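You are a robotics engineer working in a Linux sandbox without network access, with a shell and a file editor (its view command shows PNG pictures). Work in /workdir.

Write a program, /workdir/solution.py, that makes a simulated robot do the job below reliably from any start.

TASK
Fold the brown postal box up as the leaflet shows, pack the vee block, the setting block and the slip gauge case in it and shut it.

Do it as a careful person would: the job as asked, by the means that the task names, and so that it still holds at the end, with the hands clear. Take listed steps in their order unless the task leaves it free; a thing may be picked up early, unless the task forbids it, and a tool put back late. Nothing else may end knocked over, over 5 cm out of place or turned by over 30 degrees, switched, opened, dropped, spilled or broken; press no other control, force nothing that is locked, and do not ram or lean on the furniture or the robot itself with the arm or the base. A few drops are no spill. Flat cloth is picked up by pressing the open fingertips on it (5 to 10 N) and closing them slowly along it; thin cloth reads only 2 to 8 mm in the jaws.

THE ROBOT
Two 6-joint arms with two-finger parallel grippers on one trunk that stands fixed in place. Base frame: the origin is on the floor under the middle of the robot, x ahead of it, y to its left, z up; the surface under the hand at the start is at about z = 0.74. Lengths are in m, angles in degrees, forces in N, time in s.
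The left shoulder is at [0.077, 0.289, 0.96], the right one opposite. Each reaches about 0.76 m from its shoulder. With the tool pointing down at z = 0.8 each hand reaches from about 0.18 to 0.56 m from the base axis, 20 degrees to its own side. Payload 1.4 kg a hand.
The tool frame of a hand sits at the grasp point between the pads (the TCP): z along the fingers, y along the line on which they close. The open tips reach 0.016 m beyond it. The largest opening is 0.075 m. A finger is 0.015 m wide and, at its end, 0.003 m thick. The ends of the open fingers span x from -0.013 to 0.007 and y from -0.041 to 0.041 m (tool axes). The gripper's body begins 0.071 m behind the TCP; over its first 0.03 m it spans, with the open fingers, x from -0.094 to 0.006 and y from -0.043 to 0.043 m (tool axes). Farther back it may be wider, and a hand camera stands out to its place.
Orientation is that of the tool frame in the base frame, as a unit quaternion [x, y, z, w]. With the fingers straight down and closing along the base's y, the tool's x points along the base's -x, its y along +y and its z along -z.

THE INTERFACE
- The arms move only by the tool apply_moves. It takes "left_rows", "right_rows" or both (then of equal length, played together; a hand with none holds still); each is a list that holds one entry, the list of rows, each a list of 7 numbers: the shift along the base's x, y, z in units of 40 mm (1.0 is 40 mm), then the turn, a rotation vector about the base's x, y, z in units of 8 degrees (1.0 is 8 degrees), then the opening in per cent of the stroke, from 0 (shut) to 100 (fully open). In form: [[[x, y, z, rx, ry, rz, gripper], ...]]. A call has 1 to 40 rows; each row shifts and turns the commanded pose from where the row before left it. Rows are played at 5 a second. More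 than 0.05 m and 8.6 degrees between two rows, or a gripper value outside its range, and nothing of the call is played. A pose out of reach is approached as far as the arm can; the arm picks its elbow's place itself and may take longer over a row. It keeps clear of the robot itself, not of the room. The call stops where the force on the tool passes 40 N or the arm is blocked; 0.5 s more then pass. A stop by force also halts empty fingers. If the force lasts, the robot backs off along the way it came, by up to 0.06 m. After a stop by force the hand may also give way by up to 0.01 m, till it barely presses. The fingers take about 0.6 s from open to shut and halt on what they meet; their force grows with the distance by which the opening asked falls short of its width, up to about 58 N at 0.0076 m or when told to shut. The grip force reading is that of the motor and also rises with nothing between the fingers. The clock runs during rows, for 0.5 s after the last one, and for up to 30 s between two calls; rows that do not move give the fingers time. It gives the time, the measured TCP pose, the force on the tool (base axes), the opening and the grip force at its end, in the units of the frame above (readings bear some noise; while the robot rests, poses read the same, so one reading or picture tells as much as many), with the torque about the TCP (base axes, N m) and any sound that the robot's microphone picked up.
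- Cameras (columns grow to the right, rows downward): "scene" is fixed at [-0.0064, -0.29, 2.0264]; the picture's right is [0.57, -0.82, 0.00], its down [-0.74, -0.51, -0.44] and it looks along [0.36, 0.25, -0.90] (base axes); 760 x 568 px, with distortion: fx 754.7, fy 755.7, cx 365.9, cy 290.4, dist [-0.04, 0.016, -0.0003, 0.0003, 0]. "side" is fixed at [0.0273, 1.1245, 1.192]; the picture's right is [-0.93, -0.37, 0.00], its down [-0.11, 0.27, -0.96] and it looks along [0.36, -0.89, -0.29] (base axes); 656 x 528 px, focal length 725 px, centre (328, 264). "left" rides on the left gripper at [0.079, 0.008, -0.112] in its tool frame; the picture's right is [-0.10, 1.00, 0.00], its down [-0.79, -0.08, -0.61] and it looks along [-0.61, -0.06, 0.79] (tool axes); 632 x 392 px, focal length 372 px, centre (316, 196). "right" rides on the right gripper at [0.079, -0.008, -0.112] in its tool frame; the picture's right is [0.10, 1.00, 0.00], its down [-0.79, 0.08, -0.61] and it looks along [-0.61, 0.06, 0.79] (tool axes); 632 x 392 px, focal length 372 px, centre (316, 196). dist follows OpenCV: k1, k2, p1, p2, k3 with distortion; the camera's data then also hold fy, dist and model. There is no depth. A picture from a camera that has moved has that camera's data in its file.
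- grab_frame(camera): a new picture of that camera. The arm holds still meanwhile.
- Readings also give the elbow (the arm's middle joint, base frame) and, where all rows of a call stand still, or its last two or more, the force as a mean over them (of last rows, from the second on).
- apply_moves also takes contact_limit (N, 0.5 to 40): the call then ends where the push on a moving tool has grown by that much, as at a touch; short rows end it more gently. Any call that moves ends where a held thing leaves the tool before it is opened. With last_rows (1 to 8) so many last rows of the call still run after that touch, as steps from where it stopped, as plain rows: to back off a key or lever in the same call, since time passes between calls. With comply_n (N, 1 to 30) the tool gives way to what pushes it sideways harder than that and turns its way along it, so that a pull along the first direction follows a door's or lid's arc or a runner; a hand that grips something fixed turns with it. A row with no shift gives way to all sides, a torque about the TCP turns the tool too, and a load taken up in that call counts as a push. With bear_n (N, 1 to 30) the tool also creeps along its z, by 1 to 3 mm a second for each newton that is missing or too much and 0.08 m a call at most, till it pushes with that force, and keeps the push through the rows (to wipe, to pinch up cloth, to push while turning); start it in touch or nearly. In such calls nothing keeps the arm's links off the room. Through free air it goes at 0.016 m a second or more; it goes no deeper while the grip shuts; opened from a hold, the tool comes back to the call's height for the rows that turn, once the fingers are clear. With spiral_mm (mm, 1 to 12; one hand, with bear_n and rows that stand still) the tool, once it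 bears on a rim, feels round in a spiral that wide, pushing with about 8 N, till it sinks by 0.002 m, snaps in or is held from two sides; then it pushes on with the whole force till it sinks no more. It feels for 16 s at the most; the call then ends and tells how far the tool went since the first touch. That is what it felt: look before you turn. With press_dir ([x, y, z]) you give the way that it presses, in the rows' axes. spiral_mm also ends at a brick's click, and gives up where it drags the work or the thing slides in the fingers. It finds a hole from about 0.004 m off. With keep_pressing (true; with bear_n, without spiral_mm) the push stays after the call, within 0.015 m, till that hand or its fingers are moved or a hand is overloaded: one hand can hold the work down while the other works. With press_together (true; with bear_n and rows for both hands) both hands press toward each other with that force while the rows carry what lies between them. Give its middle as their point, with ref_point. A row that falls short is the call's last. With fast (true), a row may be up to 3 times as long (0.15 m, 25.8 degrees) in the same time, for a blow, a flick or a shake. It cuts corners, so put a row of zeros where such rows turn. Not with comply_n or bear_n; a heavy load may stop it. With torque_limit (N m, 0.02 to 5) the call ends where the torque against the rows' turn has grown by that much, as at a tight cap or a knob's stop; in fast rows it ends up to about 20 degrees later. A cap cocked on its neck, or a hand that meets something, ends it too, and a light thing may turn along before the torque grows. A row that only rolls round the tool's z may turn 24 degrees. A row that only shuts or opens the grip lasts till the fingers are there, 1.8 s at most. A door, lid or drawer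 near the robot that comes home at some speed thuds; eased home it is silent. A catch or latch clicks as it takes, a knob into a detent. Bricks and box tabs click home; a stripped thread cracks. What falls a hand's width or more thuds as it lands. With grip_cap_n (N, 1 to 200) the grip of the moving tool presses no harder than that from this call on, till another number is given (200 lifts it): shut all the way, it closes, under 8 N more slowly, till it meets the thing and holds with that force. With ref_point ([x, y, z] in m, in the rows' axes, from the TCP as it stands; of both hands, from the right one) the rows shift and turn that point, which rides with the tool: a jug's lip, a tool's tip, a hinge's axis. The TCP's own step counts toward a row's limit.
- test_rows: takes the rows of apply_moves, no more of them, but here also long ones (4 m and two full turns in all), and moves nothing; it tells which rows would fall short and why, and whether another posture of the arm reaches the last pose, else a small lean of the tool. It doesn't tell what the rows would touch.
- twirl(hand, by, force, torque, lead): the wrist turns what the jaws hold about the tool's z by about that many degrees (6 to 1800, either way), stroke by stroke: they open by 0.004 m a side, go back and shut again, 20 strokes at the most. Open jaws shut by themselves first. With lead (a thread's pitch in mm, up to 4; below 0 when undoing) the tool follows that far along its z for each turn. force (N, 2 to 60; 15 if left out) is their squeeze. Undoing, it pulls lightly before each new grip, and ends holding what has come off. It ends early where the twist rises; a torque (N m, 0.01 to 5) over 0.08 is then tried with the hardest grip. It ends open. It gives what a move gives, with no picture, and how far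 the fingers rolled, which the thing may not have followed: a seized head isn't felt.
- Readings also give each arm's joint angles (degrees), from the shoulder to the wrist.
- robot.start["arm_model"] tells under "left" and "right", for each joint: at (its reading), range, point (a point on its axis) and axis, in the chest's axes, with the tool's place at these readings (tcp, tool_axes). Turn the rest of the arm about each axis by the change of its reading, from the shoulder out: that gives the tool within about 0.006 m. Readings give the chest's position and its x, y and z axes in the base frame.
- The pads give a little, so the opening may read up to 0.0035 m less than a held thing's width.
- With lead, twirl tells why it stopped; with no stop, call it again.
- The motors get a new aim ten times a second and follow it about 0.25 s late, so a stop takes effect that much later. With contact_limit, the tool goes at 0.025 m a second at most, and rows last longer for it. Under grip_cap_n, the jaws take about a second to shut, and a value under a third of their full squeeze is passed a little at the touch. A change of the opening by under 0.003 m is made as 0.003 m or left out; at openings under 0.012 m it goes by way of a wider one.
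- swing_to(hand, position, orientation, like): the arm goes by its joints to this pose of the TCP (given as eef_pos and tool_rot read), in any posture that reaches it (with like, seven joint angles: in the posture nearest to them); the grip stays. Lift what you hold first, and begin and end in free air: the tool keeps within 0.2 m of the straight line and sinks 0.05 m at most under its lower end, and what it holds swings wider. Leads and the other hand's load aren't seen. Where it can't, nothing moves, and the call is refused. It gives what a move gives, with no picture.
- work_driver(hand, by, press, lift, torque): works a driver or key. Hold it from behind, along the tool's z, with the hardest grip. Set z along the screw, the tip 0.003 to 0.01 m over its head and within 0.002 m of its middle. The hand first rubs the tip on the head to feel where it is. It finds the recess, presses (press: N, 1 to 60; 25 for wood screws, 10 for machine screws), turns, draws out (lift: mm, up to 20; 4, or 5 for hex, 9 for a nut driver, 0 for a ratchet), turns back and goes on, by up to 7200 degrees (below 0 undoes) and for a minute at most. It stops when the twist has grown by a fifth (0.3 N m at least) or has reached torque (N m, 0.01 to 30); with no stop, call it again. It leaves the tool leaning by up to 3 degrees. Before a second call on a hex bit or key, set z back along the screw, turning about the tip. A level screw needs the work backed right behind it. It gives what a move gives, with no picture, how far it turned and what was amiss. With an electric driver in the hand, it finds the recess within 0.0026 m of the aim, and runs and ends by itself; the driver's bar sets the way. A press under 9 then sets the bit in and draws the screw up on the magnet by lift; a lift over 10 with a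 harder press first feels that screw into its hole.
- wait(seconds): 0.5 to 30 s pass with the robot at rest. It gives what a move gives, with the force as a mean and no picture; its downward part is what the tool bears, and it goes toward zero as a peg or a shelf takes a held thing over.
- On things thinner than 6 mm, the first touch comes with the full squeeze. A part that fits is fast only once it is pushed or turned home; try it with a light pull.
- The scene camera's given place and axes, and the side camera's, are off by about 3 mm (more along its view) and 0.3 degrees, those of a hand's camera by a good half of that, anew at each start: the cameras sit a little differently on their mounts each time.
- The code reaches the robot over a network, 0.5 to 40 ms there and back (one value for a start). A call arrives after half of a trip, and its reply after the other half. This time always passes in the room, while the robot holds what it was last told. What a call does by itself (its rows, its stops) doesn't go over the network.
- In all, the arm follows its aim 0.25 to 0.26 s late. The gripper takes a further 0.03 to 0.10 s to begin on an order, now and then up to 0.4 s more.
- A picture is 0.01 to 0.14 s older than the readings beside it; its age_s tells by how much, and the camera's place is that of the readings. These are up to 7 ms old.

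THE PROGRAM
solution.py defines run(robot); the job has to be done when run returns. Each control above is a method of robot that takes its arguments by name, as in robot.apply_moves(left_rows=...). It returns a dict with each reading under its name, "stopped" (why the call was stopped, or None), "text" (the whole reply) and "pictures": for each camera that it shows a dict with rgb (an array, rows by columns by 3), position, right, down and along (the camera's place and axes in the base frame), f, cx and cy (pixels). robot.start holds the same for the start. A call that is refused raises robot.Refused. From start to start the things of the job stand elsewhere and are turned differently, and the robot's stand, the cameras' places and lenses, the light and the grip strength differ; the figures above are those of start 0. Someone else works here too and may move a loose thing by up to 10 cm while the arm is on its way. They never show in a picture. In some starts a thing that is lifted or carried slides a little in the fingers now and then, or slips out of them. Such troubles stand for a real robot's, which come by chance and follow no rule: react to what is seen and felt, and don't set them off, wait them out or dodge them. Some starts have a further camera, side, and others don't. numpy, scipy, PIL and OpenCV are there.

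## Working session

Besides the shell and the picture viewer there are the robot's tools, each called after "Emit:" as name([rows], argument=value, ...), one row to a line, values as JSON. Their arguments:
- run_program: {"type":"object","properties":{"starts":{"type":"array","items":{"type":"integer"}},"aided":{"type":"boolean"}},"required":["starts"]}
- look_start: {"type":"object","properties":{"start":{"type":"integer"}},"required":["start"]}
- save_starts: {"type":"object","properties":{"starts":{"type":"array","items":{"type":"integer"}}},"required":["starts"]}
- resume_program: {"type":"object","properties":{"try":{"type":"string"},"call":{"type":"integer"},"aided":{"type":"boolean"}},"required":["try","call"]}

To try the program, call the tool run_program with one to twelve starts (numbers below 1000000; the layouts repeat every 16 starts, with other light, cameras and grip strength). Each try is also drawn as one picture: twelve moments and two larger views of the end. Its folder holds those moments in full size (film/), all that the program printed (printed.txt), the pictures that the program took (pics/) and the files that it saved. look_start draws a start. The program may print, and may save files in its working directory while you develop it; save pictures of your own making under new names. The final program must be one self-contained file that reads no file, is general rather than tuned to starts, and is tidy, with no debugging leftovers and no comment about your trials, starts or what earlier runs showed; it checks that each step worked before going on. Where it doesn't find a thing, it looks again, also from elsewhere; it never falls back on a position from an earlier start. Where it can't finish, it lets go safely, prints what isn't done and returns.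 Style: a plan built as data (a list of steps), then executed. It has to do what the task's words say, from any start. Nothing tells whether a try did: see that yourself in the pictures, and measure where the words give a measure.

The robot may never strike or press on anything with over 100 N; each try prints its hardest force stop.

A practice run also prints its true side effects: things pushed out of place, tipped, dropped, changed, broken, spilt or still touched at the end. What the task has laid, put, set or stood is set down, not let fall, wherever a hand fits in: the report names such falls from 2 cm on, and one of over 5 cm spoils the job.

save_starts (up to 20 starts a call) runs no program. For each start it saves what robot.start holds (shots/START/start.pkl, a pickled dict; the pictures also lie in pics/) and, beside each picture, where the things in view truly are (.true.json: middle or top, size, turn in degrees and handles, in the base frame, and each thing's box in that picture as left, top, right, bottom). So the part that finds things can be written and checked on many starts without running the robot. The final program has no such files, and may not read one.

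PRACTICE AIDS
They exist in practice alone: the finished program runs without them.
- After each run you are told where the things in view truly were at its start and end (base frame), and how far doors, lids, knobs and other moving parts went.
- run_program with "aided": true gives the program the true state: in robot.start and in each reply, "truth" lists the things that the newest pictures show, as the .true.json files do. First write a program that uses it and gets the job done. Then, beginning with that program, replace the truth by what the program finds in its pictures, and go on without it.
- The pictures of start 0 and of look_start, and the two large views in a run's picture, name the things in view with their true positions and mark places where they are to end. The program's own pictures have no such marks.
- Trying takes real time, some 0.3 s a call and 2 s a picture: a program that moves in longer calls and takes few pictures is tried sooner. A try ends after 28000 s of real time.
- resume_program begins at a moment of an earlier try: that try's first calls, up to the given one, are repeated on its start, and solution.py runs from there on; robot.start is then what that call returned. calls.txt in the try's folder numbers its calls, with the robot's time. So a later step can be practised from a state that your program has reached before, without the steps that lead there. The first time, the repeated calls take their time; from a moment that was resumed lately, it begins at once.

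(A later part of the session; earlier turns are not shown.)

```bash
cd /workdir && cat dev/motion.py
```

```text
from finding import *

LAG = rad([0.35, 1.1, 0.8, 0.7, 0.75, 0.65])
STIFFNESS = np.array([80.0, 80, 80, 10, 10, 10])
ROOMY = 16


class Key(NamedTuple):
    """A pose on a hand's way: the point between the fingertips, the tool's axes, and how to get there."""
    tip: np.ndarray
    R: np.ndarray
    opening: float
    push: np.ndarray = np.zeros(3)
    twist: np.ndarray = np.zeros(3)
    pace: float = 1.0
    pause: int = 0
    note: str = ''
    squeeze: float = 30.0

    def within(self, frame):
        R, t = frame
        return self._replace(tip=R @ self.tip + t, R=R @ self.R, push=R @ self.push, twist=R @ self.twist)

    def but(self, opening=None, back=0.0, shift=(0, 0, 0), **changes):
        """A plain key near this one; lengths in mm."""
        return Key(self.tip + (np.array(shift) - back * self.R[:, 2]) / 1000, self.R,
                   self.opening if opening is None else opening / 1000, **{'squeeze': self.squeeze, **changes})


# Where each hand waits, with its camera on the middle of the table.
LOOKOUTS = {'left': Key(np.array([0.31, 0.39, 0.96]), Rz(-72) @ Ry(-15) @ DOWN, STROKE),
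            'right': Key(np.array([0.29, -0.30, 0.96]), Rz(66) @ Ry(-24) @ DOWN, STROKE)}


def columns(keys, *fields):
    return [np.array([getattr(key, field) for key in keys]) for field in fields]


class Arm:
    def __init__(self, name, start):
        self.name = name
        self.chain = Chain(start['arm_model'][name], np.array(start['chest position']))
        self.read(start)
        self.forget()

    def read(self, reply):
        coarse = rad(np.array(reply[self.name + '_joint angles'])[self.chain.used])
        p, R, points, axes = self.chain.forward(coarse)
        J = np.cross(axes, p - points).T
        miss = np.array(reply[self.name + '_eef_pos']) - p
        self.q = coarse + J.T @ np.linalg.solve(J @ J.T + 0.01 * np.eye(3), miss)
        self.opening = reply[self.name + '_gripper_width']

    def forget(self):
        """Take the measured pose for the commanded one."""
        self.goal, self.command, self.grip = self.q, self.chain.forward(self.q)[:2], self.opening
        self.lag, self.key, self.unsure = np.zeros(6), None, True

    def astray(self):
        """Whether, in free air, the robot's command may differ from the one reckoned here."""
        (p, R), (wanted_p, wanted_R) = self.chain.forward(self.q)[:2], self.chain.forward(self.goal)[:2]
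        return self.unsure or math.dist(p, wanted_p) > 0.01 or np.linalg.norm(unspin(R @ wanted_R.T)) > rad(3)

    def friction(self, q):
        p, R, points, axes = self.chain.forward(q)
        masses = np.vstack([points[2:], p + R @ [-0.04, 0, -0.09]]) - points[1]
        load = [12.5, 7.25, 2.25, 4, 6] @ np.cross(masses, UP) @ axes[1]
        return LAG * [1, 0.55 + abs(load) / 14, 1, 1, 1, 1]

    def row(self, q, opening, longest):
        """The row that brings the joints to q in spite of their friction."""
        self.lag = np.clip(self.lag + (q - self.goal) / rad(0.2), -1, 1) if (q != self.goal).any() else self.lag
        p, R = self.chain.forward(np.clip(q + self.lag * self.friction(q), *(self.chain.limits + [0.02, -0.02]).T))[:2]
        shift, turn = p - self.command[0], deg(unspin(R @ self.command[1].T))
        shift *= min(1, longest * 0.049 / (np.linalg.norm(shift) + 1e-12))
        turn *= min(1, longest * 8.5 / (np.linalg.norm(turn) + 1e-12))
        self.goal, self.grip = q, opening
        self.command = (self.command[0] + shift, spin(rad(turn)) @ self.command[1])
        return [*(shift / 0.04).tolist(), *(turn / 8).tolist(), float(np.clip(opening / STROKE * 100, 0, 100))]


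class Body:
    """Moves the arms to true poses, allowing for the errors of their readings and the softness of their joints."""

    def __init__(self, robot):
        self.robot = robot
        self.arms = {hand: Arm(hand, robot.start) for hand in HANDS}
        self.world = World({hand: arm.chain for hand, arm in self.arms.items()})
        self.casts, self.blocks = {}, {}
        self.reply, self.laden, self.heard, self.offset = robot.start, None, '', np.zeros(3)
        self.mover, self.failures = HANDS[0], 0

    def take(self, reply):
        self.reply = reply
        self.heard += ' '.join(re.findall(r'heard:.*', reply['text']))
        for arm in self.arms.values():
            arm.read(reply)

    def view(self, camera, reply=None):
        reply, arm = reply or self.robot.grab_frame(camera=camera), self.arms.get(camera)
        view = View(camera, reply['pictures'][camera], arm and arm.q, self.casts.get(camera))
        self.casts[camera] = view.cast
        self.world.aim(view)
        view.hide(block_corners(np.eye(3), 0, CHEST))
        for hand in HANDS:
            for solid in arm_solids(self.balls(hand), 0.002 if hand == camera else 0.012):
                view.hide(solid)
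        return view

    def key_at(self, hand, q):
        p, R = self.world.arm(hand, q)[:2]
        return Key(p + TIP * R[:, 2], R, self.arms[hand].grip)

    def measured(self, hand):
        return self.key_at(hand, self.arms[hand].q)

    def wanted(self, hand):
        return self.arms[hand].key or self.key_at(hand, self.arms[hand].goal)

    def readings(self, hand, tip, R):
        """The joint readings at true poses, and how far each lies beyond the arm's length."""
        turn, shift = self.world.foot(hand)
        q, over = self.arms[hand].chain.inverse((tip - TIP * R[..., 2] - shift) @ turn, turn.T @ R)
        return q - self.world.joint_error(hand), over

    def solve(self, hand, tip, R, push=None, twist=None):
        """Joint angles to ask for, and by how many degrees they keep within their ranges."""
        chain = self.arms[hand].chain
        asked, over = self.readings(hand, tip, R)
        if push is not None:
            points, axes = self.world.arm(hand, asked)[2:]
            moments = np.cross(tip[..., None, :] - points, push[..., None, :]) + twist[..., None, :]
            asked = asked + (moments * axes).sum(-1) / STIFFNESS
        margin = deg(np.minimum(asked - chain.limits[:, 0], chain.limits[:, 1] - asked)) - [0, 0, 18, 0, 0, 0]
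        return asked, np.where(over > 1e-5, -20 - 1000 * over, margin.min(-1) - 2)

    def joints(self, hand, keys):
        return self.solve(hand, *columns(keys, 'tip', 'R', 'push', 'twist'))

    def balls(self, hand, q=None, opening=None):
        arm = self.arms[hand]
        q, opening = (arm.q, arm.opening) if q is None else (q, opening)
        return arm_balls(arm.chain, self.world.arm(hand, q), opening)

    def told_balls(self, hand, q, opening):
        """The arm as the robot's own guard against collisions sees it."""
        chain = self.arms[hand].chain
        return arm_balls(chain, chain.forward(q), opening)

    def claim(self, hand):
        """The room that an arm takes now."""
        return np.stack([self.balls(hand), self.told_balls(hand, self.arms[hand].goal, self.arms[hand].grip)])

    def gaps(self, hand, asked, opening, partner=None, centres=None, box=None, touch=None):
        """Room to spare, in mm, for each row of joint angles. The fingers may meet the panels in `touch`."""
        told = self.told_balls(hand, asked, opening)
        centres = self.balls(hand, asked, opening) if centres is None else centres
        column = self.arms[hand].chain.foot + [[0, 0, 0.8], [0, 0, 1.0]]
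        (Rb, tb), placed = box or (self.world.box(), fold(self.world.angles()))
        far = BALL_DEPTH > (0 if touch is None else 0.05)
        apart, radii = centres[:, far], RADII[far]
        gaps = {'table': apart[..., 2] - radii - TABLE_Z + 0.002,
                'box': panel_gaps(placed, (apart - tb) @ Rb) - radii + 0.004,
                'chest': np.minimum(block_gaps(CHEST, told) - 0.021, block_gaps(CHEST, centres) - 0.005) - RADII,
                'shoulder': (block_gaps(column, told) - RADII)[:, :HAND_COUNT] - 0.075,
                'upper arm': np.linalg.norm(told[:, HAND_COUNT - 1, None] - told[:, -2:], axis=-1) - 0.085}
        if touch is not None:
            near = ~far & (BALL_DEPTH > 0.005)
            others = [name for name in NAMES if name not in touch]
            gaps['fingers'] = 3 * (panel_gaps(placed, (centres[:, near] - tb) @ Rb, others) - RADII[near])
            low = centres[..., 2] < TABLE_Z + 0.008
            gaps['edge'] = np.where(low, inside(self.world.table, centres[..., :2]) - 0.004, 1)
        for name, (R, t, bounds) in self.blocks.items():
            gap = block_gaps(bounds, (centres - t) @ R) - RADII
            gaps[name] = gap - 0.012 if name == 'leaflet' else 2 * gap
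        if partner is not None:
            gaps['other arm'] = arm_gaps(centres, told, partner)[:, None]
        return {name: 1000 * gap.min(-1) for name, gap in gaps.items()}

    def play(self, hand, way, **options):
        """Play rows of (joint angles, opening)."""
        arm, idle, self.mover = self.arms[hand], self.arms[other(hand)], hand
        while way:
            rows = [arm.row(*step, 3 if 'fast' in options else 1) for step in way[:40]]
            self.take(self.robot.apply_moves(**{hand + '_rows': [rows]}, **options))
            stopped, held = self.reply['stopped'] or '', idle.key
            if stopped:
                arm.forget()
                idle.forget()
                if self.laden or 'left the tool' not in stopped:
                    raise Trouble(stopped)
                if held:
                    self.follow(idle.name, [held])
            elif 'out of reach' in self.reply['text']:
                arm.forget()
                raise Trouble(f'the {hand} hand fell short')
            row = re.search(r'row (\d+)', stopped)
            way = way[max(1, int(row[1])) if row else 40:]

    def follow(self, hand, keys):
        """Go through keys on straight lines."""
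        rows = [self.wanted(hand)]
        for b in keys:
            a = rows[-1]
            turn = unspin(b.R @ a.R.T)
            count = math.ceil(max(math.dist(a.tip, b.tip) / 0.012, deg(np.linalg.norm(turn)) / 5.5,
                                  math.dist(a.push, b.push) / 3, 0.01) / b.pace)
            rows += [Key(a.tip + s * (b.tip - a.tip), spin(s * turn) @ a.R, *(x + s * (y - x) for x, y in zip(a[2:5], b[2:5])))
                     for s in np.arange(1, count) / count] + [b] * (1 + b.pause)
        q, margin = self.joints(hand, rows[1:])
        if margin.min() < -2:
            raise Trouble(f'out of reach of the {hand} hand')
        self.play(hand, [(angles, key.opening) for angles, key in zip(q, rows[1:])], grip_cap_n=keys[-1].squeeze)
        self.arms[hand].key = keys[-1]

    def settle(self, hand):
        """Nudge the joints that friction holds off their goals."""
        arm = self.arms[hand]
        for _ in range(2):
            if np.linalg.norm(self.measured(hand).tip - self.key_at(hand, arm.goal).tip) < 0.0015:
                break
            miss = arm.goal - arm.q
            grow = np.where(miss * arm.lag > 0, np.minimum(np.abs(miss) / arm.friction(arm.q), 1), 0)
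            arm.lag = np.where(np.abs(miss) > rad(0.12), np.sign(miss) * (1 + grow), 0)
            self.play(hand, [(arm.goal, arm.grip)] * 2)

    def trim(self, hand):
        """Make up for the sag under a load."""
        goal, shift = self.wanted(hand), np.zeros(3)
        for _ in range(3):
            miss = goal.tip - self.offset - self.measured(hand).tip
            if np.linalg.norm(miss) < 0.003:
                break
            shift += 0.8 * miss
            self.follow(hand, [goal._replace(tip=goal.tip + shift, pause=1)])
        self.offset = self.offset + shift

    def feel(self, hand):
        """Take over where the edge that a finger pushes on has turned out to be."""
        way = unit(self.wanted(hand).push * [1, 1, 0])
        self.offset = way * np.clip((self.measured(hand).tip - self.wanted(hand).tip) @ way, -0.008, 0.008)

    def borne(self, hand):
        if self.measured(hand).tip[2] < self.wanted(hand).tip[2] - 0.011:
            raise Trouble('the fingers missed the wall')

    def pinched(self, hand):
        if not 0.0007 < self.arms[hand].opening < 0.012:
            raise Trouble('the fingers did not close on the card')

    def gripped(self, hand):
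        if not 0.034 < self.arms[hand].opening < 0.049:
            raise Trouble('the fingers did not close on the item')
        self.laden = hand

    def set_down(self, hand):
        self.gripped(hand)
        self.laden = None

    def perform(self, hand, keys):
        """Go through keys given in the box's frame, and at each note do what it names."""
        part, self.offset = [], np.zeros(3)
        for key, after in zip(keys, [*keys[1:], None]):
            R, t = self.world.box()
            part.append(key.within((R, t + self.offset)))
            if key.note or after is None or after.squeeze != key.squeeze:
                self.follow(hand, part)
                part = []
            if key.note:
                getattr(self, key.note)(hand)

    def route(self, hand, key):
        """Joint angles at the corners of a free way to the key."""
        arm, partner = self.arms[hand], self.claim(other(hand))
        here, box = self.key_at(hand, arm.goal), (self.world.box(), fold(self.world.angles()))
        opening = max(arm.grip, key.opening)

        def room(q, opening=opening):
            return np.min(list(self.gaps(hand, q, opening, partner, box=box).values()), axis=0)

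        side = 1 if hand == 'left' else -1
        vias = [k.but(back=back, shift=shift) for k in (here, key)
                for back, shift in ((40, (0, 0, 20)), (0, (0, 0, 70)), (0, (-30, 0, 150)), (0, (0, 90 * side, 60)))]
        q, margin = self.joints(hand, [key, *vias, LOOKOUTS[hand]])
        if margin[0] < -1:
            raise Trouble(f'out of reach of the {hand} hand')
        nodes = np.vstack([arm.goal, q[margin >= -1]])
        chance = np.random.default_rng(0)
        pairs = chance.integers(len(nodes), size=(40, 2))
        nodes = np.vstack([nodes, np.clip(nodes[pairs].mean(1) + chance.normal(0, 0.3, (40, 6)),
                                          *(arm.chain.limits + [0.1, -0.1]).T)])
        ends = room(nodes)
        keep = (ends > ROOMY) | (np.arange(len(nodes)) < 2)
        nodes, ends = nodes[keep], np.minimum(ends[keep] - 2, ROOMY)
        lengths = cdist(nodes, nodes, 'seuclidean', V=[0.3, 0.3, 0.3, 1, 1, 2]) + 0.3
        while True:
            total, before = dijkstra(lengths, indices=1, return_predecessors=True)
            if np.isinf(total[0]):
                raise Trouble(f'no free way for the {hand} hand')
            chain = [0]
            while chain[-1] != 1:
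                chain.append(before[chain[-1]])
            for a, b in zip(chain, chain[1:]):
                s = np.linspace(0, 1, 5 + int(lengths[a, b] * 9))
                need = np.minimum(np.minimum(ends[a] + 25 * s, ends[b] + 25 * (1 - s)), ROOMY)
                if (room(nodes[a] + s[:, None] * (nodes[b] - nodes[a])) < need).any():
                    lengths[a, b] = lengths[b, a] = 0
                    break
            else:
                return nodes[chain]

    def travel(self, hand, key):
        """Go to a key through free air."""
        arm, corners, rows = self.arms[hand], self.route(hand, key), []
        self.world.slacken(hand, key is LOOKOUTS[hand])
        for a, b in zip(corners, corners[1:]):
            p, R = arm.chain.forward(np.linspace(a, b, 11))[:2]
            turns = deg(np.linalg.norm(unspin(R[1:] @ R[:-1].transpose(0, 2, 1)), axis=1))
            count = math.ceil(10 * max(np.linalg.norm(np.diff(p, axis=0), axis=1).max() / 0.05, turns.max() / 13)) + 1
            rows += [a + s * (b - a) for s in np.minimum((np.arange(count) + 0.5) / (count - 1 + 1e-9), 1)]
        self.play(hand, [(q, key.opening) for q in rows + rows[-1:]], fast=True)
        if arm.astray():
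            with suppress(self.robot.Refused):
                self.take(self.robot.swing_to(hand=hand, position=arm.command[0].tolist(), like=self.reply[hand + '_joint angles'],
                                              orientation=Rotation.from_matrix(arm.command[1]).as_quat().tolist()))
                arm.unsure = False
        arm.key = key

    def park(self, hand):
        if self.arms[hand].key is not LOOKOUTS[hand]:
            self.travel(hand, LOOKOUTS[hand])

    def rate(self, hand, options, box, touch, partner=None):
        """The room, in mm or degrees, that a hand has in each way of doing a thing, and the room that it takes."""
        (Rb, tb), count = box[0], len(options)
        tip, R, opening, push, twist = (np.array([[key[i] for key in keys] for _, keys in options]) for i in range(5))
        tip, R = tip @ Rb.T + tb, Rb @ R
        asked, margin = self.solve(hand, tip, R, push @ Rb.T, twist @ Rb.T)
        room = np.where(np.abs(np.diff(asked[..., 5], axis=1)).max(1, initial=0) < 2.6, margin.min(1), -90)
        claims, self.why = [None] * count, ['joints'] * count
        for i in np.flatnonzero(room > 0):
            centres = self.balls(hand, self.readings(hand, tip[i], R[i])[0], opening[i])
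            gaps = {'joints': room[i], **self.gaps(hand, asked[i], opening[i], partner, centres, box, touch)}
            self.why[i] = min(gaps, key=lambda name: gaps[name].min())
            room[i] = gaps[self.why[i]].min()
            claims[i] = np.concatenate([centres, self.told_balls(hand, asked[i], opening[i])])
        return room, claims

    def choose(self, options, holds=None, hands=HANDS, frame=None, angles=None, touch=NAMES):
        """The best of several (cost, keys in the box's frame) ways to do one thing, and to hold the box meanwhile."""
        box = (frame or self.world.box(), fold({**self.world.angles(), **(angles or {})}))
        best, chance = Choice(-np.inf, -np.inf, None, None, []), np.random.default_rng(self.failures)
        for hand in hands:
            idle = other(hand)
            costs = [cost for cost, _ in options] + min(self.failures, 2) * chance.uniform(0, 4, len(options))
            q = self.joints(idle, [LOOKOUTS[idle]])[0][0]
            waiting = None if holds else np.stack([self.balls(idle, q, STROKE), self.told_balls(idle, q, STROKE)])
            room, claims = self.rate(hand, options, box, touch, waiting)
            worth, why = merit(room, costs), self.why
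            order = np.argsort(-worth)
            if not holds or worth.max() <= 0:
                best = max(best, Choice(worth.max(), room[order[0]], hand, order[0], [], why[order[0]]))
                continue
            own, taken = self.rate(idle, holds, box, ())
            free = np.flatnonzero(own > 0)
            held = np.array([[half[-1] for half in np.split(taken[k], 2)] for k in free])
            for i in order[:40 * bool(len(free))]:
                if worth[i] <= max(best.merit, 0):
                    break
                left = np.minimum(np.minimum(own[free], room[i]), 1000 * arm_gaps(held[:, 0], held[:, 1], claims[i]))
                both = merit(left, [costs[i] + holds[k][0] for k in free])
                k = both.argmax()
                if both[k] > best.merit:
                    best = Choice(both[k], left[k], hand, i, holds[free[k]][1], f'{why[i]} {room[i]:.0f}')
        return best


class Choice(NamedTuple):
    merit: float
    room: float
    hand: str
    index: int
    hold: list
    why: str = ''


def arm_gaps(centres, told, partner):
    """The room between rows of one arm's postures and all that the other claims, truly and to the robot's guard."""
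    gaps = []
    for mine, theirs, spare in zip((centres, told), np.split(partner, 2), (0.008, 0.018)):
        between = cdist(mine[:, COARSE].reshape(-1, 3), theirs[:, COARSE].reshape(-1, 3))
        between = (between - np.tile(RADII[COARSE], len(theirs))).min(1).reshape(len(mine), -1)
        gaps.append((between - RADII[COARSE]).min(1) - spare)
    return np.minimum(*gaps)


def merit(room, cost):
    """Above zero where there is room at all."""
    return np.where(room > 0, 100 + np.minimum(room, ROOMY) - cost, room)
```

```bash
cd /workdir && cat dev/xp.py dev/sol.sh dev/build.py dev/log.sh dev/brief.py; cat dev/shape.py
```

```text
"""development harness: logging subclass of Packer; AIDED uses the truth for the box"""
from job import *
import job, pickle, time
np.set_printoptions(precision=1,suppress=True,linewidth=200)
TN={'left side':'side-','right side':'side+','left back ear':'back ear-','right back ear':'back ear+','left front ear':'front ear-','right front ear':'front ear+','back wall':'back','front wall':'front','lid':'lid','lid flap':'flap','wall top':'top','inner wall':'inner','left lid wing':'wing-','right lid wing':'wing+'}
SH={'side-':'s-','side+':'s+','front ear-':'fe-','front ear+':'fe+','back ear-':'be-','back ear+':'be+','front':'fr','top':'tp','inner':'in','back':'bk','lid':'lid','flap':'fl','wing-':'w-','wing+':'w+'}
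FINE=[]
def tangles(T): return {TN[t['name'][17:]]:t['now'] for t in T if t['name'][17:] in TN}
def tthing(T,n='brown postal box'):
    b=[t for t in T if t['name']==n]
    return np.array([*b[0]['centre'][:2],rad(b[0]['yaw']+90*(n=='vee block'))]) if b else None
def ints(a): return '('+','.join('%.0f'%x for x in a).replace('-0,','0,')+')'
def overlay(W,v):
    W.aim(v); pts,px,n,sw,free=W.edges(v); im=(255*(v.rgb[...,::-1]/255.)**.7).astype(np.uint8)
    for (x,y),f in zip(px,free): cv2.circle(im,(int(round(x)),int(round(y))),1,(255,0,0) if f else (0,0,255),-1)
    return im
def push(arm):
    p,R,points,axes=arm.chain.forward(arm.q)
    return np.linalg.lstsq(np.cross(axes,p+TIP*R[:,2]-points)/STIFFNESS[:,None],arm.goal-arm.q,rcond=None)[0]
def world(chains,x,P,table):
    """a World from saved x, P, also of the old layout"""
    W=World(chains); W.table=table
    if len(x)==len(W.x): W.x,W.P=x.copy(),P.copy(); return W
    old=['play','scene','side']+[h+k for h in HANDS for k in ('',' joints',' slack',' foot')]; a=list(range(17)); b=list(range(17))
    for i,k in enumerate(old):
        if k in W.at: a+=range(17+6*i,23+6*i); b+=range(W.at[k].start,W.at[k].stop)
    W.x[b]=x[a]; W.P[np.ix_(b,b)]=P[np.ix_(a,a)]; return W
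def log(*a):
    with open('log.txt','a') as f: print(*a,file=f)
job.print=log
class X(Packer):
    n=0; mock=False; aided=False; detail=(); step=''; index=0
    def __init__(s,robot):
        super().__init__(robot); s.T={}; s.shown={}; s.t0=time.time(); s.batch=[]; s.peak=0
    def note(s,reply):
        for t in reply.get('truth') or []: s.T[t['name']]=t
    @property
    def truth(s): return list(s.T.values())
    def take(s,reply):
        super().take(reply); s.note(reply); s.peak=max([s.peak]+[np.linalg.norm(reply[h+'_ft_force']) for h in HANDS])
        for l in reply.get('text','').split('\n'):
            if l.strip() and not s.mock and not l.startswith(('left joints','right joints','stops so','left_','right_','t:','chest','truth')): log('  TEXT',l[:200])
    def view(s,c,reply=None):
        reply=reply or s.robot.grab_frame(camera=c); s.note(reply); v=super().view(c,reply); s.n+=1; v.n=s.n
        if not s.mock:
            p=dict(reply['pictures'][c]); p['rgb']=cv2.imencode('.png',p['rgb'])[1]
            pickle.dump(dict(name=c,pic=p,q=v.q,cast=v.cast,clear=np.packbits(v.clear>0),truth=s.truth,x=s.world.x.copy(),P=s.world.P.copy(),step=s.step,t=s.reply['t']),open(f'v{s.n:03d}.pk','wb'))
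        return v
    def true_state(s):
        x=s.state(**tangles(s.truth)); b=tthing(s.truth)
        if b is not None: b[2]=x[2]+wrap(b[2]-x[2]); x[:3]=b
        return x
    def diff(s,a,b,least=1.5):
        Rb=Rz(deg(b[2])); d=a-b
        return 'box%s'%ints([*(Rb.T@[*d[:2],0])[:2]*1000,deg(d[2])]),[k for k in SH if abs(deg(d[3+CREASES.index(k)]))>least]
    def st(s,tag,*hs):
        Rb,tb=s.world.box(); A=tangles(s.truth); ch=[k for k in SH if k in A and abs(A[k]-s.shown.get(k,0))>1.5]; s.shown.update({k:A[k] for k in ch})
        log(tag,*[f"{h[0]} d{ints(Rb.T@(s.measured(h).tip-s.wanted(h).tip)*1000)} F{ints(Rb.T@push(s.arms[h]))} g{s.arms[h].opening*1000:.0f}"+(" R"+ints(Rb.T@s.reply[h+"_ft_force"]) if np.linalg.norm(s.reply[h+"_ft_force"])>18 else "") for h in hs],s.diff(s.true_state(),s.state())[0],' '.join(f'{SH[k]}={A[k]:.0f}' for k in ch if k not in FINE),*[f'{A[k]:.1f}' for k in FINE],*([ints(10*on_panel('inner',A,38.6)[0][1:])] if 'inner' in FINE else []))
    def follow(s,hand,keys):
        if not any(d in s.step for d in s.detail): return super().follow(hand,keys)
        for k in keys: super().follow(hand,[k]); s.st('   '+ints(relative((k.R,k.tip),s.world.box())[1]*1000),hand)
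    def work(s,ways,choice,item=None,outcome=None):
        k=ways()[choice.index][1][1] if choice.index is not None else None
        log('  %s %s%s room %.0f merit %.0f (%s) #%s'%(getattr(ways,'func',ways).__qualname__.replace('.<locals>','').replace('Packer.',''),choice.hand,'' if not item else ' '+item,choice.room,choice.merit,choice.why,choice.index),ints([*s.pose()[:2]*1000,deg(s.pose()[2])]))
        super().work(ways,choice,item,outcome)
        if s.mock and item:
            K=ways()[choice.index][1]; F=s.world.box(); a,b=K[1].within(F),K[-1].within(F); t=s.T[item]; dy=deg(unspin(b.R@a.R.T)[2])
            t['centre']=list(b.tip+Rz(dy)@(np.array(t['centre'])-a.tip)); t['yaw']+=dy; log('    ',ints(a.tip[:2]*1000),'->',ints(b.tip[:2]*1000))
    def sight(s,hand,item=None):
        a=relative((np.eye(3),s.measured(hand).tip),s.world.box())[1]; was=s.places.get(item)
        if not s.mock: super().sight(hand,item)
        d=(relative((np.eye(3),s.measured(hand).tip),s.world.box())[1]-a)*1000 if not item else (s.places[item]-was)[:3]*[1000,1000,57]
        if abs(d).max()>2.5: log('    sight v%d corr'%s.n,ints(d))
    def inspect(s,before,after):
        n=s.n; x,P=s.world.x.copy(),s.world.P.copy()
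        if s.mock: s.world.reset(slice(0,17),after,[.001,.001]+[.01]*15); return
        try: super().inspect(before,after)
        finally: pickle.dump(dict(views=list(range(n+1,s.n+1)),before=before,after=after,x=x,P=P,table=s.world.table,leaflet=s.leaflet,chains=s.world.chains,true=s.true_state(),est=s.state(),step=s.step,places=s.places),open(f'i{n+1:03d}.pk','wb'))
        t=s.true_state(); e=s.state(); bx,ch=s.diff(np.r_[e[:3],t[3:]],np.r_[after[:3],getattr(s,'was',before)[3:]],3); s.was=t; eb,ec=s.diff(e,t,5); g=lambda x,k:deg(x[3+CREASES.index(k)])
        ec=[k for k in ec if before[3+CREASES.index(k)]!=after[3+CREASES.index(k)] or (abs(g(e,k)-g(t,k))>14 and k not in ('top','inner'))]
        log('    => i%d'%(n+1),bx,*[f'{SH[k]}={g(t,k):.0f}' for k in ch],'peak %.0f'%s.peak,*(['| err',*[f'{SH[k]}{g(e,k)-g(t,k):+.0f}' for k in ec]] if ec else [])); s.peak=0
    def spot_items(s,view):
        if not s.mock:
            r=super().spot_items(view)
            for n in r:
                if s.places[n][3] and n in s.step: R,t=relative(frame_at(*s.places[n]),s.world.box()); log('    lies at',ints([*t[:2]*1000,deg(unspin(R)[2])]),'v%d'%s.n)
            return r
        s.places.update({n:np.r_[tthing(s.truth,n),CARD*(math.dist(tthing(s.truth,n)[:2],s.pose()[:2])<.07)] for n in ITEMS}); return set(ITEMS)
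    def save(s):
        pickle.dump({k:v for k,v in s.__dict__.items() if k not in ('robot','reply','view')},open('state_%02d.pk'%s.index,'wb'))
class Logged:
    def __init__(s,i,step): s.i,s.s=i,step
    def __getattr__(s,k): return getattr(s.s,k)
    def do(s,b):
        first=b.step!=s.what; b.step,b.index=s.what,s.i
        log('%d %s  t=%.1f call=%d real=%.0f'%(s.i,s.what,b.reply['t'],b.robot.count,time.time()-b.t0))
        if first: b.calls=b.robot.count; b.save()
        s.s.do(b)
class Counted:
    def __init__(s,r): s.r=r; s.count=0; s.start=r.start; s.Refused=r.Refused
    def __getattr__(s,k):
        def f(**a): s.count+=1; return getattr(s.r,k)(**a)
        return f
def go(robot,aided=False,resume=None,last=99,detail=(),plan=None,tries=None):
    plan=[s._replace(tries=tries or s.tries) for s in plan or PLAN]
    if resume:
        S=pickle.load(open('/workdir/shots/15/start.pkl','rb'))
        for k in ('arm_model','chest position'): robot.start.setdefault(k,S[k])
        waited='left_joint angles' not in robot.start
        if waited: robot.start.update(robot.wait(seconds=.5))
    b=X(Counted(robot))
    if resume:
        b.__dict__.update(pickle.load(open('/workdir/runs/%s/state_%02d.pk'%resume,'rb'))); b.__dict__.pop('packed',0); b.world=world(b.world.chains,b.world.x,b.world.P,getattr(b.world,'table',getattr(b,'table',0))); b.t0=time.time(); [setattr(a,'unsure',True) for a in b.arms.values()]; b.robot.count=b.calls+waited-(resume[0][:3]=='076'); b.step=''
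    b.aided,b.detail,b.mock=aided,detail,type(robot).__name__=='Mock'
    left=execute(b,[Logged(i,s) for i,s in enumerate(plan or PLAN)][b.index:last+1])
    log('LEFT',[s.what for s in left[:1]],'t=%.0f real=%.0f'%(b.reply['t'],time.time()-b.t0)); print('left:',[s.what for s in left[:1]])
    return b
#!/bin/bash
cat > /workdir/solution.py <<F
import sys; sys.path[:0]=['/workdir/dev','/workdir']
from xp import *
$2
def run(robot): go(robot, $1)
F
"""concatenate the modules into solution.py"""
import re,sys
out=['''"""Folds the postal box as its leaflet shows, packs the three items in it and shuts it."""''']
for m in 'core model vision shape finding motion moves job'.split():
    s=open(f'/workdir/dev/{m}.py').read()
    out.append(re.sub(r'^from \w+ import \*\n','',s).strip())
text=out[0]+'\n'+'\n\n\n'.join(out[1:])+'\n'
compile(text,'solution.py','exec')
open(sys.argv[1] if len(sys.argv)>1 else '/workdir/solution.py','w').write(text); print(text.count('\n'),'lines')
#!/bin/bash
# log.sh RUNGLOB [FROM [TO]]
awk -v a=${2:-0} -v b=${3:-99} '/^[0-9]+ /{p=($1>=a&&$1<=b)} p' /workdir/runs/$1*/log.txt | sed 's/ real=[0-9]*//; s/ merit [0-9]*//; s/Fold.do.ways //; s/  t=[0-9.]*//; s/(the readings.*//; s/; the commanded.*//' | grep -v 'TEXT stopped' | cut -c1-150
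"""compact summary of run logs: python3 dev/brief.py RUN..."""
import sys,glob,re
for r in sys.argv[1:]:
  for d in sorted(glob.glob('/workdir/runs/%03d_*'%int(r))):
    L=open(d+'/log.txt').read().split('\n'); blocks=[]
    for l in L:
        if re.match(r'\d+ ',l): blocks.append([l])
        elif blocks: blocks[-1].append(l)
    print('==',d[14:],L[-2][:100])
    for b,n in zip(blocks,blocks[1:]+[['end']]):
        again=n[0].split()[0]==b[0].split()[0] or (n[0]=='end' and 'LEFT []' not in L[-2]) or (n[0]!='end' and int(n[0].split()[0])<int(b[0].split()[0]))
        odd=[l for l in b[1:] if (': ' in l and 'click' not in l)]
        if odd or (again and not ('pack' in b[0] and 'set_aside' in b[1])):
            print(' ',re.sub(r' +t=\S+| real.*','',b[0]),'|',' '.join(re.sub(r' merit.*?#',' #',re.sub(r'\S*ways |box\(-?[01],-?[01],-?[01]\) ','',l.strip()))[:110] for l in b[1:] if l.strip() and not l.startswith(('LEFT','  TEXT stop'))))
from vision import *

# Balls that stand for the hand, in mm: tool x, y, z and radius. A finger's y is counted out from its pad.
FINGER_BALLS = np.array([
    [4, 1.4, 14.5, 1.6], [-3.5, 1.4, 14.5, 1.6], [3, 2.5, 3, 3], [-12, 2.5, 3, 3], [2, 4, -11, 4.5], [-20, 4, -11, 4.5],
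    [-1, 7, -26, 7.5], [-16, 7, -26, 7.5], [-31, 7, -28, 7.5], [-4, 13, -46, 12], [-26, 13, -46, 12],
    [-48, 11, -44, 11], [-68, 12, -51, 10], [-86, 12, -55, 10], [-6, 16, -62, 13], [-82, 16, -62, 13]]) / 1000
HAND_BALLS = np.array([
    [-44, 0, -90, 33], [-44, 0, -115, 33], [-44, 0, -140, 35], [-44, 0, -166, 40],
    [-18, 30, -72, 19], [-18, -30, -72, 19], [-70, 30, -72, 19], [-70, -30, -72, 19], [-14, 0, -72, 19],
    [-74, 0, -72, 19], [0, 0, -114, 10], [20, 0, -114, 10], [40, 0, -114, 11], [60, 0, -114, 12],
    [83, 0, -117, 24]]) / 1000
LINK_RADII = np.array([40, 45, 40, 55, 42, 36, 36, 36, 36, 40, 40]) / 1000
RADII = np.r_[FINGER_BALLS[:, 3], FINGER_BALLS[:, 3], HAND_BALLS[:, 3], LINK_RADII]
HAND_COUNT = len(RADII) - len(LINK_RADII)
BALL_DEPTH = np.r_[TIP - FINGER_BALLS[:, 2], TIP - FINGER_BALLS[:, 2], np.ones(len(HAND_BALLS) + len(LINK_RADII))]
COARSE = (RADII > 0.005) | (BALL_DEPTH < 0.002)
CHEST = np.array([[-0.15, -0.42, 0.75], [0.17, 0.42, 0.825]])


def arm_balls(chain, posture, opening):
    """Centres of balls that cover an arm, for rows of postures: fingers, hand, wrist, links."""
    p, R, points, axes = posture
    spread = np.broadcast_to(opening, p.shape[:-1])[..., None, None] * np.array([0, 0.5, 0])
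    finger = FINGER_BALLS[:, :3] + spread
    local = np.concatenate([finger, finger * [1, -1, 1], HAND_BALLS[:, :3] + 0 * spread], -2)
    shoulder, elbow, knuckle = points[..., 1, :], points[..., 2, :], points[..., 3, :]
    wrist = p + R @ chain.wrist
    fore = knuckle - elbow
    crook = np.cross(unit(fore), axes[..., 1, :]) * 0.06
    links = [(wrist + knuckle) / 2, knuckle, wrist + unit(points[..., 4, :] - wrist) * 0.055, elbow]
    links += [elbow + s * fore + (1 - s) * crook for s in (0.2, 0.35, 0.5, 0.65, 0.8)]
    links += [shoulder + s * (elbow - shoulder) for s in (0.4, 0.7)]
    return np.concatenate([p[..., None, :] + local @ np.swapaxes(R, -1, -2), np.stack(links, -2)], -2)


def arm_solids(centres, spare):
    """Convex solids round an arm's balls: each finger, the palm, the camera and its stalk, and the links."""
    round_about = unit([way for way in product((-1, 0, 1), repeat=3) if any(way)])
    balls = centres[:, None] + (RADII + spare)[:, None, None] * round_about
    f, h = len(FINGER_BALLS), HAND_COUNT
    parts = [balls[:f], balls[f:2 * f], balls[2 * f:h - 5], balls[h - 5:h - 1], balls[h - 1], balls[h:h + 3],
             balls[[h + 1, h + 4]], balls[h + 3:h + 5], balls[[h + 3, -2]]]
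    return [part.reshape(-1, 3) for part in parts]


def panel_gaps(placed, centres, names=NAMES):
    """How far points (box frame) are from the nearest of these panels."""
    gap = np.full(centres.shape[:-1], np.inf)
    for name in names:
        R, t = placed[name]
        local = (centres - t) @ R
        gap = np.minimum(gap, np.hypot(np.maximum(-inside(HULLS[NAMES.index(name)], local[..., :2]), 0),
                                       np.maximum(np.abs(local[..., 2] - CARD / 2) - CARD / 2, 0)))
    return gap


def block_gaps(corners, points):
    return np.linalg.norm(np.maximum(np.maximum(corners[0] - points, points - corners[1]), 0), axis=-1)


def block_corners(R, t, bounds):
    return put((R, t), np.array(list(product(*bounds.T))))
```

```bash
cd /workdir && cat dev/finding.py; sed -n 1,200p dev/model.py | tail -120
```

```text
from shape import *

CELL = 0.004
GROUND = np.stack(np.meshgrid(np.arange(0, 1.1, CELL), np.arange(-0.7, 0.8, CELL), [TABLE_Z]), -1)[:, :, 0]
PATCH = np.stack(np.meshgrid(*[np.arange(-78, 79) * CELL] * 2), -1)


def from_above(views, layer):
    """What the views show of a layer on the table's plane, as a map; zero where nothing is seen."""
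    total, weight = 0, 0.01
    for view in views:
        pixels = view.project(GROUND).astype(np.float32)
        seen = cv2.remap(view.clear, pixels, None, cv2.INTER_LINEAR) * ((GROUND - view.t) @ view.R[:, 2] > 0.05)
        seen *= (np.linalg.norm(GROUND - view.t, axis=-1) < 0.7) if view.name in HANDS else 8
        total = total + seen * cv2.remap(layer(view).astype(np.float32), pixels, None, cv2.INTER_LINEAR)
        weight = weight + seen
    return total / weight


def matches(ground, pattern):
    """For each turn, how well and at which (x, y, yaw) a pattern over PATCH best fits a map; the best first."""
    found = []
    for yaw in range(-180, 180, 4):
        turn = cv2.getRotationMatrix2D((len(PATCH) // 2,) * 2, -yaw, 1)
        fit = cv2.filter2D(ground, -1, cv2.warpAffine(pattern.astype(np.float32), turn, pattern.shape),
                           borderType=cv2.BORDER_CONSTANT)
        found.append((fit.max() / np.abs(pattern).sum(), *GROUND.reshape(-1, 3)[fit.argmax(), :2], rad(yaw)))
    return np.array(sorted(found, reverse=True))


def find_table(views):
    """The outline of the table's top."""
    green = cv2.morphologyEx(np.uint8(from_above(views, lambda view: view.table) > 0.5), cv2.MORPH_OPEN, np.ones((7, 7)))
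    if green.sum() < 5000:
        raise Trouble('the table is not in sight')
    hull = cv2.convexHull(GROUND[green > 0][:, :2].astype(np.float32))
    return cv2.approxPolyDP(hull, CELL, True)[:, 0].astype(float)


def find_blank(views, table):
    depth = np.max([inside(hull, PATCH) for hull in HULLS], axis=0)
    pattern = np.select([depth > 0.02, depth > -0.001, depth > -0.02], [0.5, 1, -1])
    ground = from_above(views, lambda view: view.card - view.table) * (inside(table, GROUND[..., :2]) > 0)
    fit, *pose = matches(ground, pattern)[0]
    return pose if fit > 0.4 else None


def leaflet_block(x, y, yaw):
    return Rz(deg(yaw)) @ Rx(LEAFLET_LEAN), np.array([x, y, TABLE_Z]), LEAFLET


def find_leaflet(views, table):
    """The leaflet is told by its lower edge: white behind it, the table before and beside it."""
    def paper(view):
        lighter = view.light - np.average(view.light, weights=view.table + 1e-9)
        return ramp(lighter, -0.3, 0.4) * ramp(view.warm, 0.09, 0.13) * ramp(view.warm, 0.3, 0.25) - view.table

    along, behind = np.abs(PATCH[..., 0]) - LEAFLET[1, 0], PATCH[..., 1]
    pattern = np.select([np.abs(behind) > 0.022, (along < 0) & (behind > 0), along < 0.03], [0, 1, -1])
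    likely = matches(from_above(views, paper) * (inside(table, GROUND[..., :2]) > 0), pattern)[:30]
    layers = [paper(view) * view.clear for view in views]

    def cover(pose):
        return sum(view.total(layer, [block_corners(*leaflet_block(*pose))]) for view, layer in zip(views, layers))
    return leaflet_block(*max(likely, key=lambda row: row[0] * cover(row[1:]))[1:]) if likely[0, 0] > 0.3 else None


def item_marks(view, item, distance):
    """The pixels of an item's colour, with labels and holes filled in and thin fringes left out."""
    def disc(width):
        return cv2.getStructuringElement(cv2.MORPH_ELLIPSE, (max(5, int(width * view.f[0] / distance) | 1),) * 2)
    marks = view.colours[item.colour].astype(np.float32)
    if item.colour == 'wood':
        marks = cv2.dilate(cv2.morphologyEx(marks, cv2.MORPH_CLOSE, disc(0.024)), disc(0)) * (1 - view.table)
    return cv2.morphologyEx(marks, cv2.MORPH_OPEN, disc(0.007))


def fit_item(view, item, place, height):
    """How well, and at which (x, y, yaw, height) near a place, an item fits the view. Its upright faces mirror
    their surroundings, so they need only be dark."""
    marks, faces = item_marks(view, item, math.dist(view.t, [*place, TABLE_Z])) * view.clear, item.faces()
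    solids = np.concatenate([faces, faces * [1, 1, 0]], 1)

    def total(layer, pose, parts):
        return view.total(layer, put(frame_at(*pose, height), parts))

    def mean(layer, weight, pose, parts):
        return total(layer * weight, pose, parts) / (total(weight, pose, parts) + 1)
    ground = view.card if height else view.table
    darker = np.log(mean(np.exp(3 * view.light), ground * view.clear, [*place, 0], solids * [3, 3, 1]) + 1) / 3 - view.light
    above, beside = 2 * marks - view.clear, 2 * np.maximum(marks, 0.55 * view.clear * ramp(darker, 0.3, 0.6)) - view.clear
    _, pose = max((climb(lambda pose: total(above, pose, faces) + total(beside, pose, solids), [*place, yaw], [0.006, 0.006, 0.2])
                   for yaw in rad([0, 45, 90, 135])), key=lambda top: top[0])
    hulls = item.corners()[None], item.corners()[None] * [1.6, 1.6, 1]
    inner, outer = (np.array([cv2.contourArea(view.outline(put(frame_at(*pose, height), hull[0]))) / 256,
                              total(view.clear, pose, hull), total(marks, pose, hull)]) for hull in hulls)
    seen, (_, around, spill) = inner[1] / (inner[0] + 1), (outer - inner) / (outer[0] - inner[0] + 1)
    shade = item.shade * (-0.1 - mean(darker, marks, pose, faces))
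    doubt = 0.8 * spill / (around + 0.05) + 0.3 * max(-shade, 0) + max(0.8 - seen, 0) + 0.4 * max(0.7 - around, 0)
    return mean(marks, view.clear, pose, faces) - doubt, np.r_[pose, height]


def find_items(view, allowed, level, known):
    """Where a view shows items, at allowed places and on what lies there; each is likelier where it was known to be."""
    found = {}
    while True:
        fits = []
        for name in set(ITEMS) - set(found):
            item = ITEMS[name]
            marks = item_marks(view, item, 1.4 * (view.t[2] - TABLE_Z))
            _, _, stats, middles = cv2.connectedComponentsWithStats(np.uint8(marks * view.clear > 0.5))
            for place, size in zip(view.on_table(middles, 0.018)[1:], stats[1:, cv2.CC_STAT_AREA]):
                usual = cv2.contourArea(view.outline(put(frame_at(*place, 0), item.corners()))) / 256
                steep = math.dist(view.t[:2], place) < max(0.3, 1.3 * (view.t[2] - TABLE_Z))
                if 0.25 * usual < size < 3 * usual and steep and allowed(place):
                    fit, pose = fit_item(view, item, place, level(place))
                    fits.append((fit + 0.15 * (name in known and math.dist(pose[:2], known[name][:2]) < 0.025), name, pose))
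        fit, name, pose = max(fits, key=lambda entry: entry[0], default=(0, None, None))
        if fit < 0.68:
            return found
        found[name] = pose
        view.hide(put(frame_at(*pose), ITEMS[name].corners()))


class Likeness:
    """How well a state of the box explains a view: card within its outline, and each panel evenly lit."""

    def __init__(self, view, table):
        step = max(2, round(view.f[0] / (view.t[2] - TABLE_Z) / 600))
        near = cv2.dilate(np.uint8(view.card * view.clear > 0.5), np.ones((16 * step,) * 2)) * view.clear
        pixels = np.argwhere(near[::step, ::step])[:, ::-1] * step
        pixels = np.minimum(pixels + np.random.default_rng(0).integers(step, size=pixels.shape), view.size - 1)
        pixels = np.vstack([view.size // 2, pixels])
        self.view, at = view, tuple(pixels.T[::-1])
        self.card, self.light = view.card[at], view.light[at]
        self.evidence = (self.card - view.table[at]) * (inside(table, view.on_table(pixels)) > 0.005)
        keep = (np.abs(self.evidence) > 0.2) | (np.arange(len(pixels)) == 0)
        self.card, self.light, self.evidence = self.card[keep], self.light[keep], self.evidence[keep]
        self.pixels, self.rays = np.float32(np.c_[pixels, np.ones(len(pixels))][keep].T), np.float32(view.rays(pixels[keep]).T)
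        self.nearness = lru_cache(200)(self.nearness)

    def nearness(self, slab):
        """Which pixels a panel covers, and one over its distance there."""
        corners = np.frombuffer(slab).reshape(-1, 3)
        hull = np.insert(self.view.outline(corners)[:, 0] / 16, 2, 1, 1)
        covered = np.flatnonzero((np.float32(np.cross(hull, np.roll(hull, -1, 0))) @ self.pixels).min(0) > 0)
        normal, depths = corners[1] - corners[0], (corners - self.view.t) @ self.view.R[:, 2]
        slant = normal / (normal @ (corners.mean(0) - self.view.t) + 1e-15)
        return covered, np.clip(slant @ self.rays[:, covered], 1 / depths.max(), 1 / depths.min())

    def __call__(self, panels):
        nearest, which = np.zeros(len(self.card)), np.zeros(len(self.card), int)
        for i, corners in enumerate(panels, 1):
            covered, near = self.nearness(corners.tobytes())
            ahead = near > nearest[covered]
            nearest[covered[ahead]], which[covered[ahead]] = near[ahead], i
        level = np.bincount(which, self.card * self.light) / (np.bincount(which, self.card) + 1e-9)
        uneven = UNEVEN * ramp(np.abs(self.light - level[which]), 0.12, 0.4)
        return (self.evidence - self.card * uneven) @ (which > 0)


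UNEVEN, DOUBT = 0.8, 10


def measure_box(views, table, before, after, lost):
    """The box's (x, y, yaw, creases) that best explain the views, after work that was to take it from one state to another."""
    likenesses, changed = [Likeness(view, table) for view in views], after != before
    changed[:3] = False

    def score(state):
        state = settled(state)
        panels = slabs(state[:3], dict(zip(CREASES, deg(state[3:]))))
        surprise = np.sqrt(np.abs(deg(state - after))[3:] / 5 + 0.2) @ np.where(changed, 1, 4)[3:]
        sunk = max(TABLE_Z - 0.002 - min(corners[:, 2].min() for corners in panels), 0)
        return sum(likeness(panels) for likeness in likenesses) - DOUBT * surprise - 30000 * sunk

    def polish(state, free, halvings):
        free = np.flatnonzero(free)
        state = state.copy()

        def part(values):
            state[free] = values
            return score(state)
        top, state[free] = climb(part, state[free], np.r_[0.008, 0.008, 0.06, [0.2] * len(CREASES)][free], halvings)
        return top, state

    def best(states, free, halvings):
        return max((polish(state, free, halvings) for state in states), key=lambda top: top[0])[1]

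    place = np.arange(len(after)) < 3
    guesses = np.unique(np.linspace(before, after, 3), axis=0)
    if lost:
        jumps = np.pad(list(product(*[np.arange(-0.12, 0.13, 0.06)] * 2, rad(np.arange(-60, 61, 20)))), ((0, 0), (0, len(CREASES))))
        guesses = sorted((guess + jump for guess in guesses[::2] for jump in jumps), key=score)[-8:]
    state = best(guesses, place, 2)
    state = best([np.where(place, state, guess) for guess in np.linspace(after, before, 5)], changed, 1)
    state = best([state], place | changed, 3)
    for i in np.flatnonzero(~place):
        state = max([state] + [np.where(np.arange(len(state)) == i, angle, state) for angle in rad(np.arange(-45, 121, 15))], key=score)
    return settled(best([state], place | changed | (np.abs(state - after) > 0.1), 2))
    groove: tuple = ()

    def bounds(self):
        return np.array(self.size) * [[-0.0005, -0.0005, 0], [0.0005, 0.0005, 0.001]]

    def corners(self):
        return np.array(list(product(*self.bounds().T)))

    def faces(self):
        """The corners of its upper faces."""
        x, y, z = np.array(self.size) / [2, 2, 1]
        ridge = [(-y, z), *self.groove, (y, z)]
        return np.array([[(end, *point) for point in pair for end in (-x, x)] for pair in zip(ridge, ridge[1:])]) / 1000

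    def period(self):
        """The turn after which it looks much the same."""
        return np.pi if self.size[0] > 1.2 * self.size[1] else np.pi / 2


ITEMS = {'vee block': Item((45, 40, 25), 2.5, 'steel', -1, (38, -20), ((-14, 25), (0, 10), (14, 25))),
         'setting block': Item((60, 40, 20), 3.0, 'steel', 1, (-31, -20)),
         'slip gauge case': Item((72, 44, 22), 1.5, 'wood', 0, (0, 37))}
LEAFLET = np.array([[-0.21, 0, -0.02], [0.21, 0.3, 0]])
LEAFLET_LEAN = 60


def on_blank(points):
    points = np.array(points, float) / 1000
    return np.concatenate([points, np.full(points.shape[:-1] + (1,), CARD / 2)], -1)


HINGES = {name: (on_blank(PANELS[name][1]).mean(0), unit(np.diff(on_blank(PANELS[name][1]), axis=0)[0]))
          for name in CREASES}


@lru_cache(4096)
def bend(name, angle):
    middle, way = HINGES[name]
    turn = about(way, angle)
    return turn, middle - turn @ middle


def panel_frame(name, angles):
    """A panel's turn and shift from the flat blank, in the box's frame."""
    if name == 'base':
        return np.eye(3), np.zeros(3)
    (R, t), (turn, shift) = panel_frame(PANELS[name][0], angles), bend(name, angles.get(name, 0.0))
    return R @ turn, R @ shift + t


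def fold(angles):
    return {name: panel_frame(name, angles) for name in NAMES}


def carries(crease, name):
    while name is not None and name != crease:
        name = PANELS[name][0]
    return name is not None


def edge_samples(step=0.004):
    """Points along all edges: place, direction, panel, and the crease they lie on (0 for a cut edge)."""
    rows = []
    for i, name in enumerate(NAMES):
        loops = [PANELS[name][2]] + (SLOTS if name == 'base' else [])
        for loop in map(on_blank, loops):
            for a, b in zip(loop, np.roll(loop, -1, 0)):
                length = np.linalg.norm(b - a)
                if length < 0.0038:
                    continue
                n = max(1, round(length / step))
                for p in a + (b - a) * ((np.arange(n) + 0.5) / n)[:, None]:
                    on = 0
                    for k, other in enumerate(NAMES[1:], 1):
                        if name in (other, PANELS[other][0]):
                            c, d = on_blank(PANELS[other][1])
                            s = np.clip((p - c) @ (d - c) / ((d - c) @ (d - c)), 0, 1)
                            if np.linalg.norm(c + s * (d - c) - p) < 0.0006:
                                on = k
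                    if on in (0, i):
                        rows.append((p, (b - a) / length, i, on))
    return [np.array(column) for column in zip(*rows)]


EDGE_POINT, EDGE_WAY, EDGE_PANEL, EDGE_CREASE = edge_samples()
CARRIES = np.array([[carries(crease, name) for crease in CREASES] for name in NAMES])
HULLS = [cv2.convexHull(on_blank(PANELS[name][2])[:, :2].astype(np.float32))[:, 0].astype(float) for name in NAMES]
SLABS = [np.array([(u, v, z) for u, v in hull for z in (0, CARD)]) for hull in HULLS]


def slabs(pose, angles):
    """The corners of every panel, in the base frame."""
    frame, placed = frame_at(*pose), fold(angles)
    return [put(frame, put(placed[name], slab)) for name, slab in zip(NAMES, SLABS)]


def settled(state):
    """The box's (x, y, yaw, creases), given that a front which stays upright holds the whole tray square."""
    square = np.isin(['x', 'y', 'yaw', *CREASES], list(TRAY)) & (state[3 + CREASES.index('front')] > rad(75))
    return np.where(square, rad(90), state)


def inside(hull, points):
    """How far points lie inside a convex outline (below zero outside)."""
    ways = unit(np.roll(hull, -1, 0) - hull)
    d = points[..., None, :] - hull
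    return (ways[:, 0] * d[..., 1] - ways[:, 1] * d[..., 0]).min(-1)


def first_panel(placed, eye, rays):
    """For rays from the eye (box frame): how many ray lengths away the first panel is, and which it is."""
    nearest, which = np.full(len(rays), np.inf), np.full(len(rays), -1)
    for i, name in enumerate(NAMES):
        R, t = placed[name]
        origin, d = R.T @ (eye - t), rays @ R
        with np.errstate(divide='ignore', invalid='ignore'):
            s = (CARD / 2 + np.sign(origin[2] - CARD / 2) * CARD / 2 - origin[2]) / d[:, 2]
            hit = (s > 0) & (s < nearest) & (inside(HULLS[i], origin[:2] + s[:, None] * d[:, :2]) > 0)
        nearest[hit], which[hit] = s[hit], i
    return nearest, which
```

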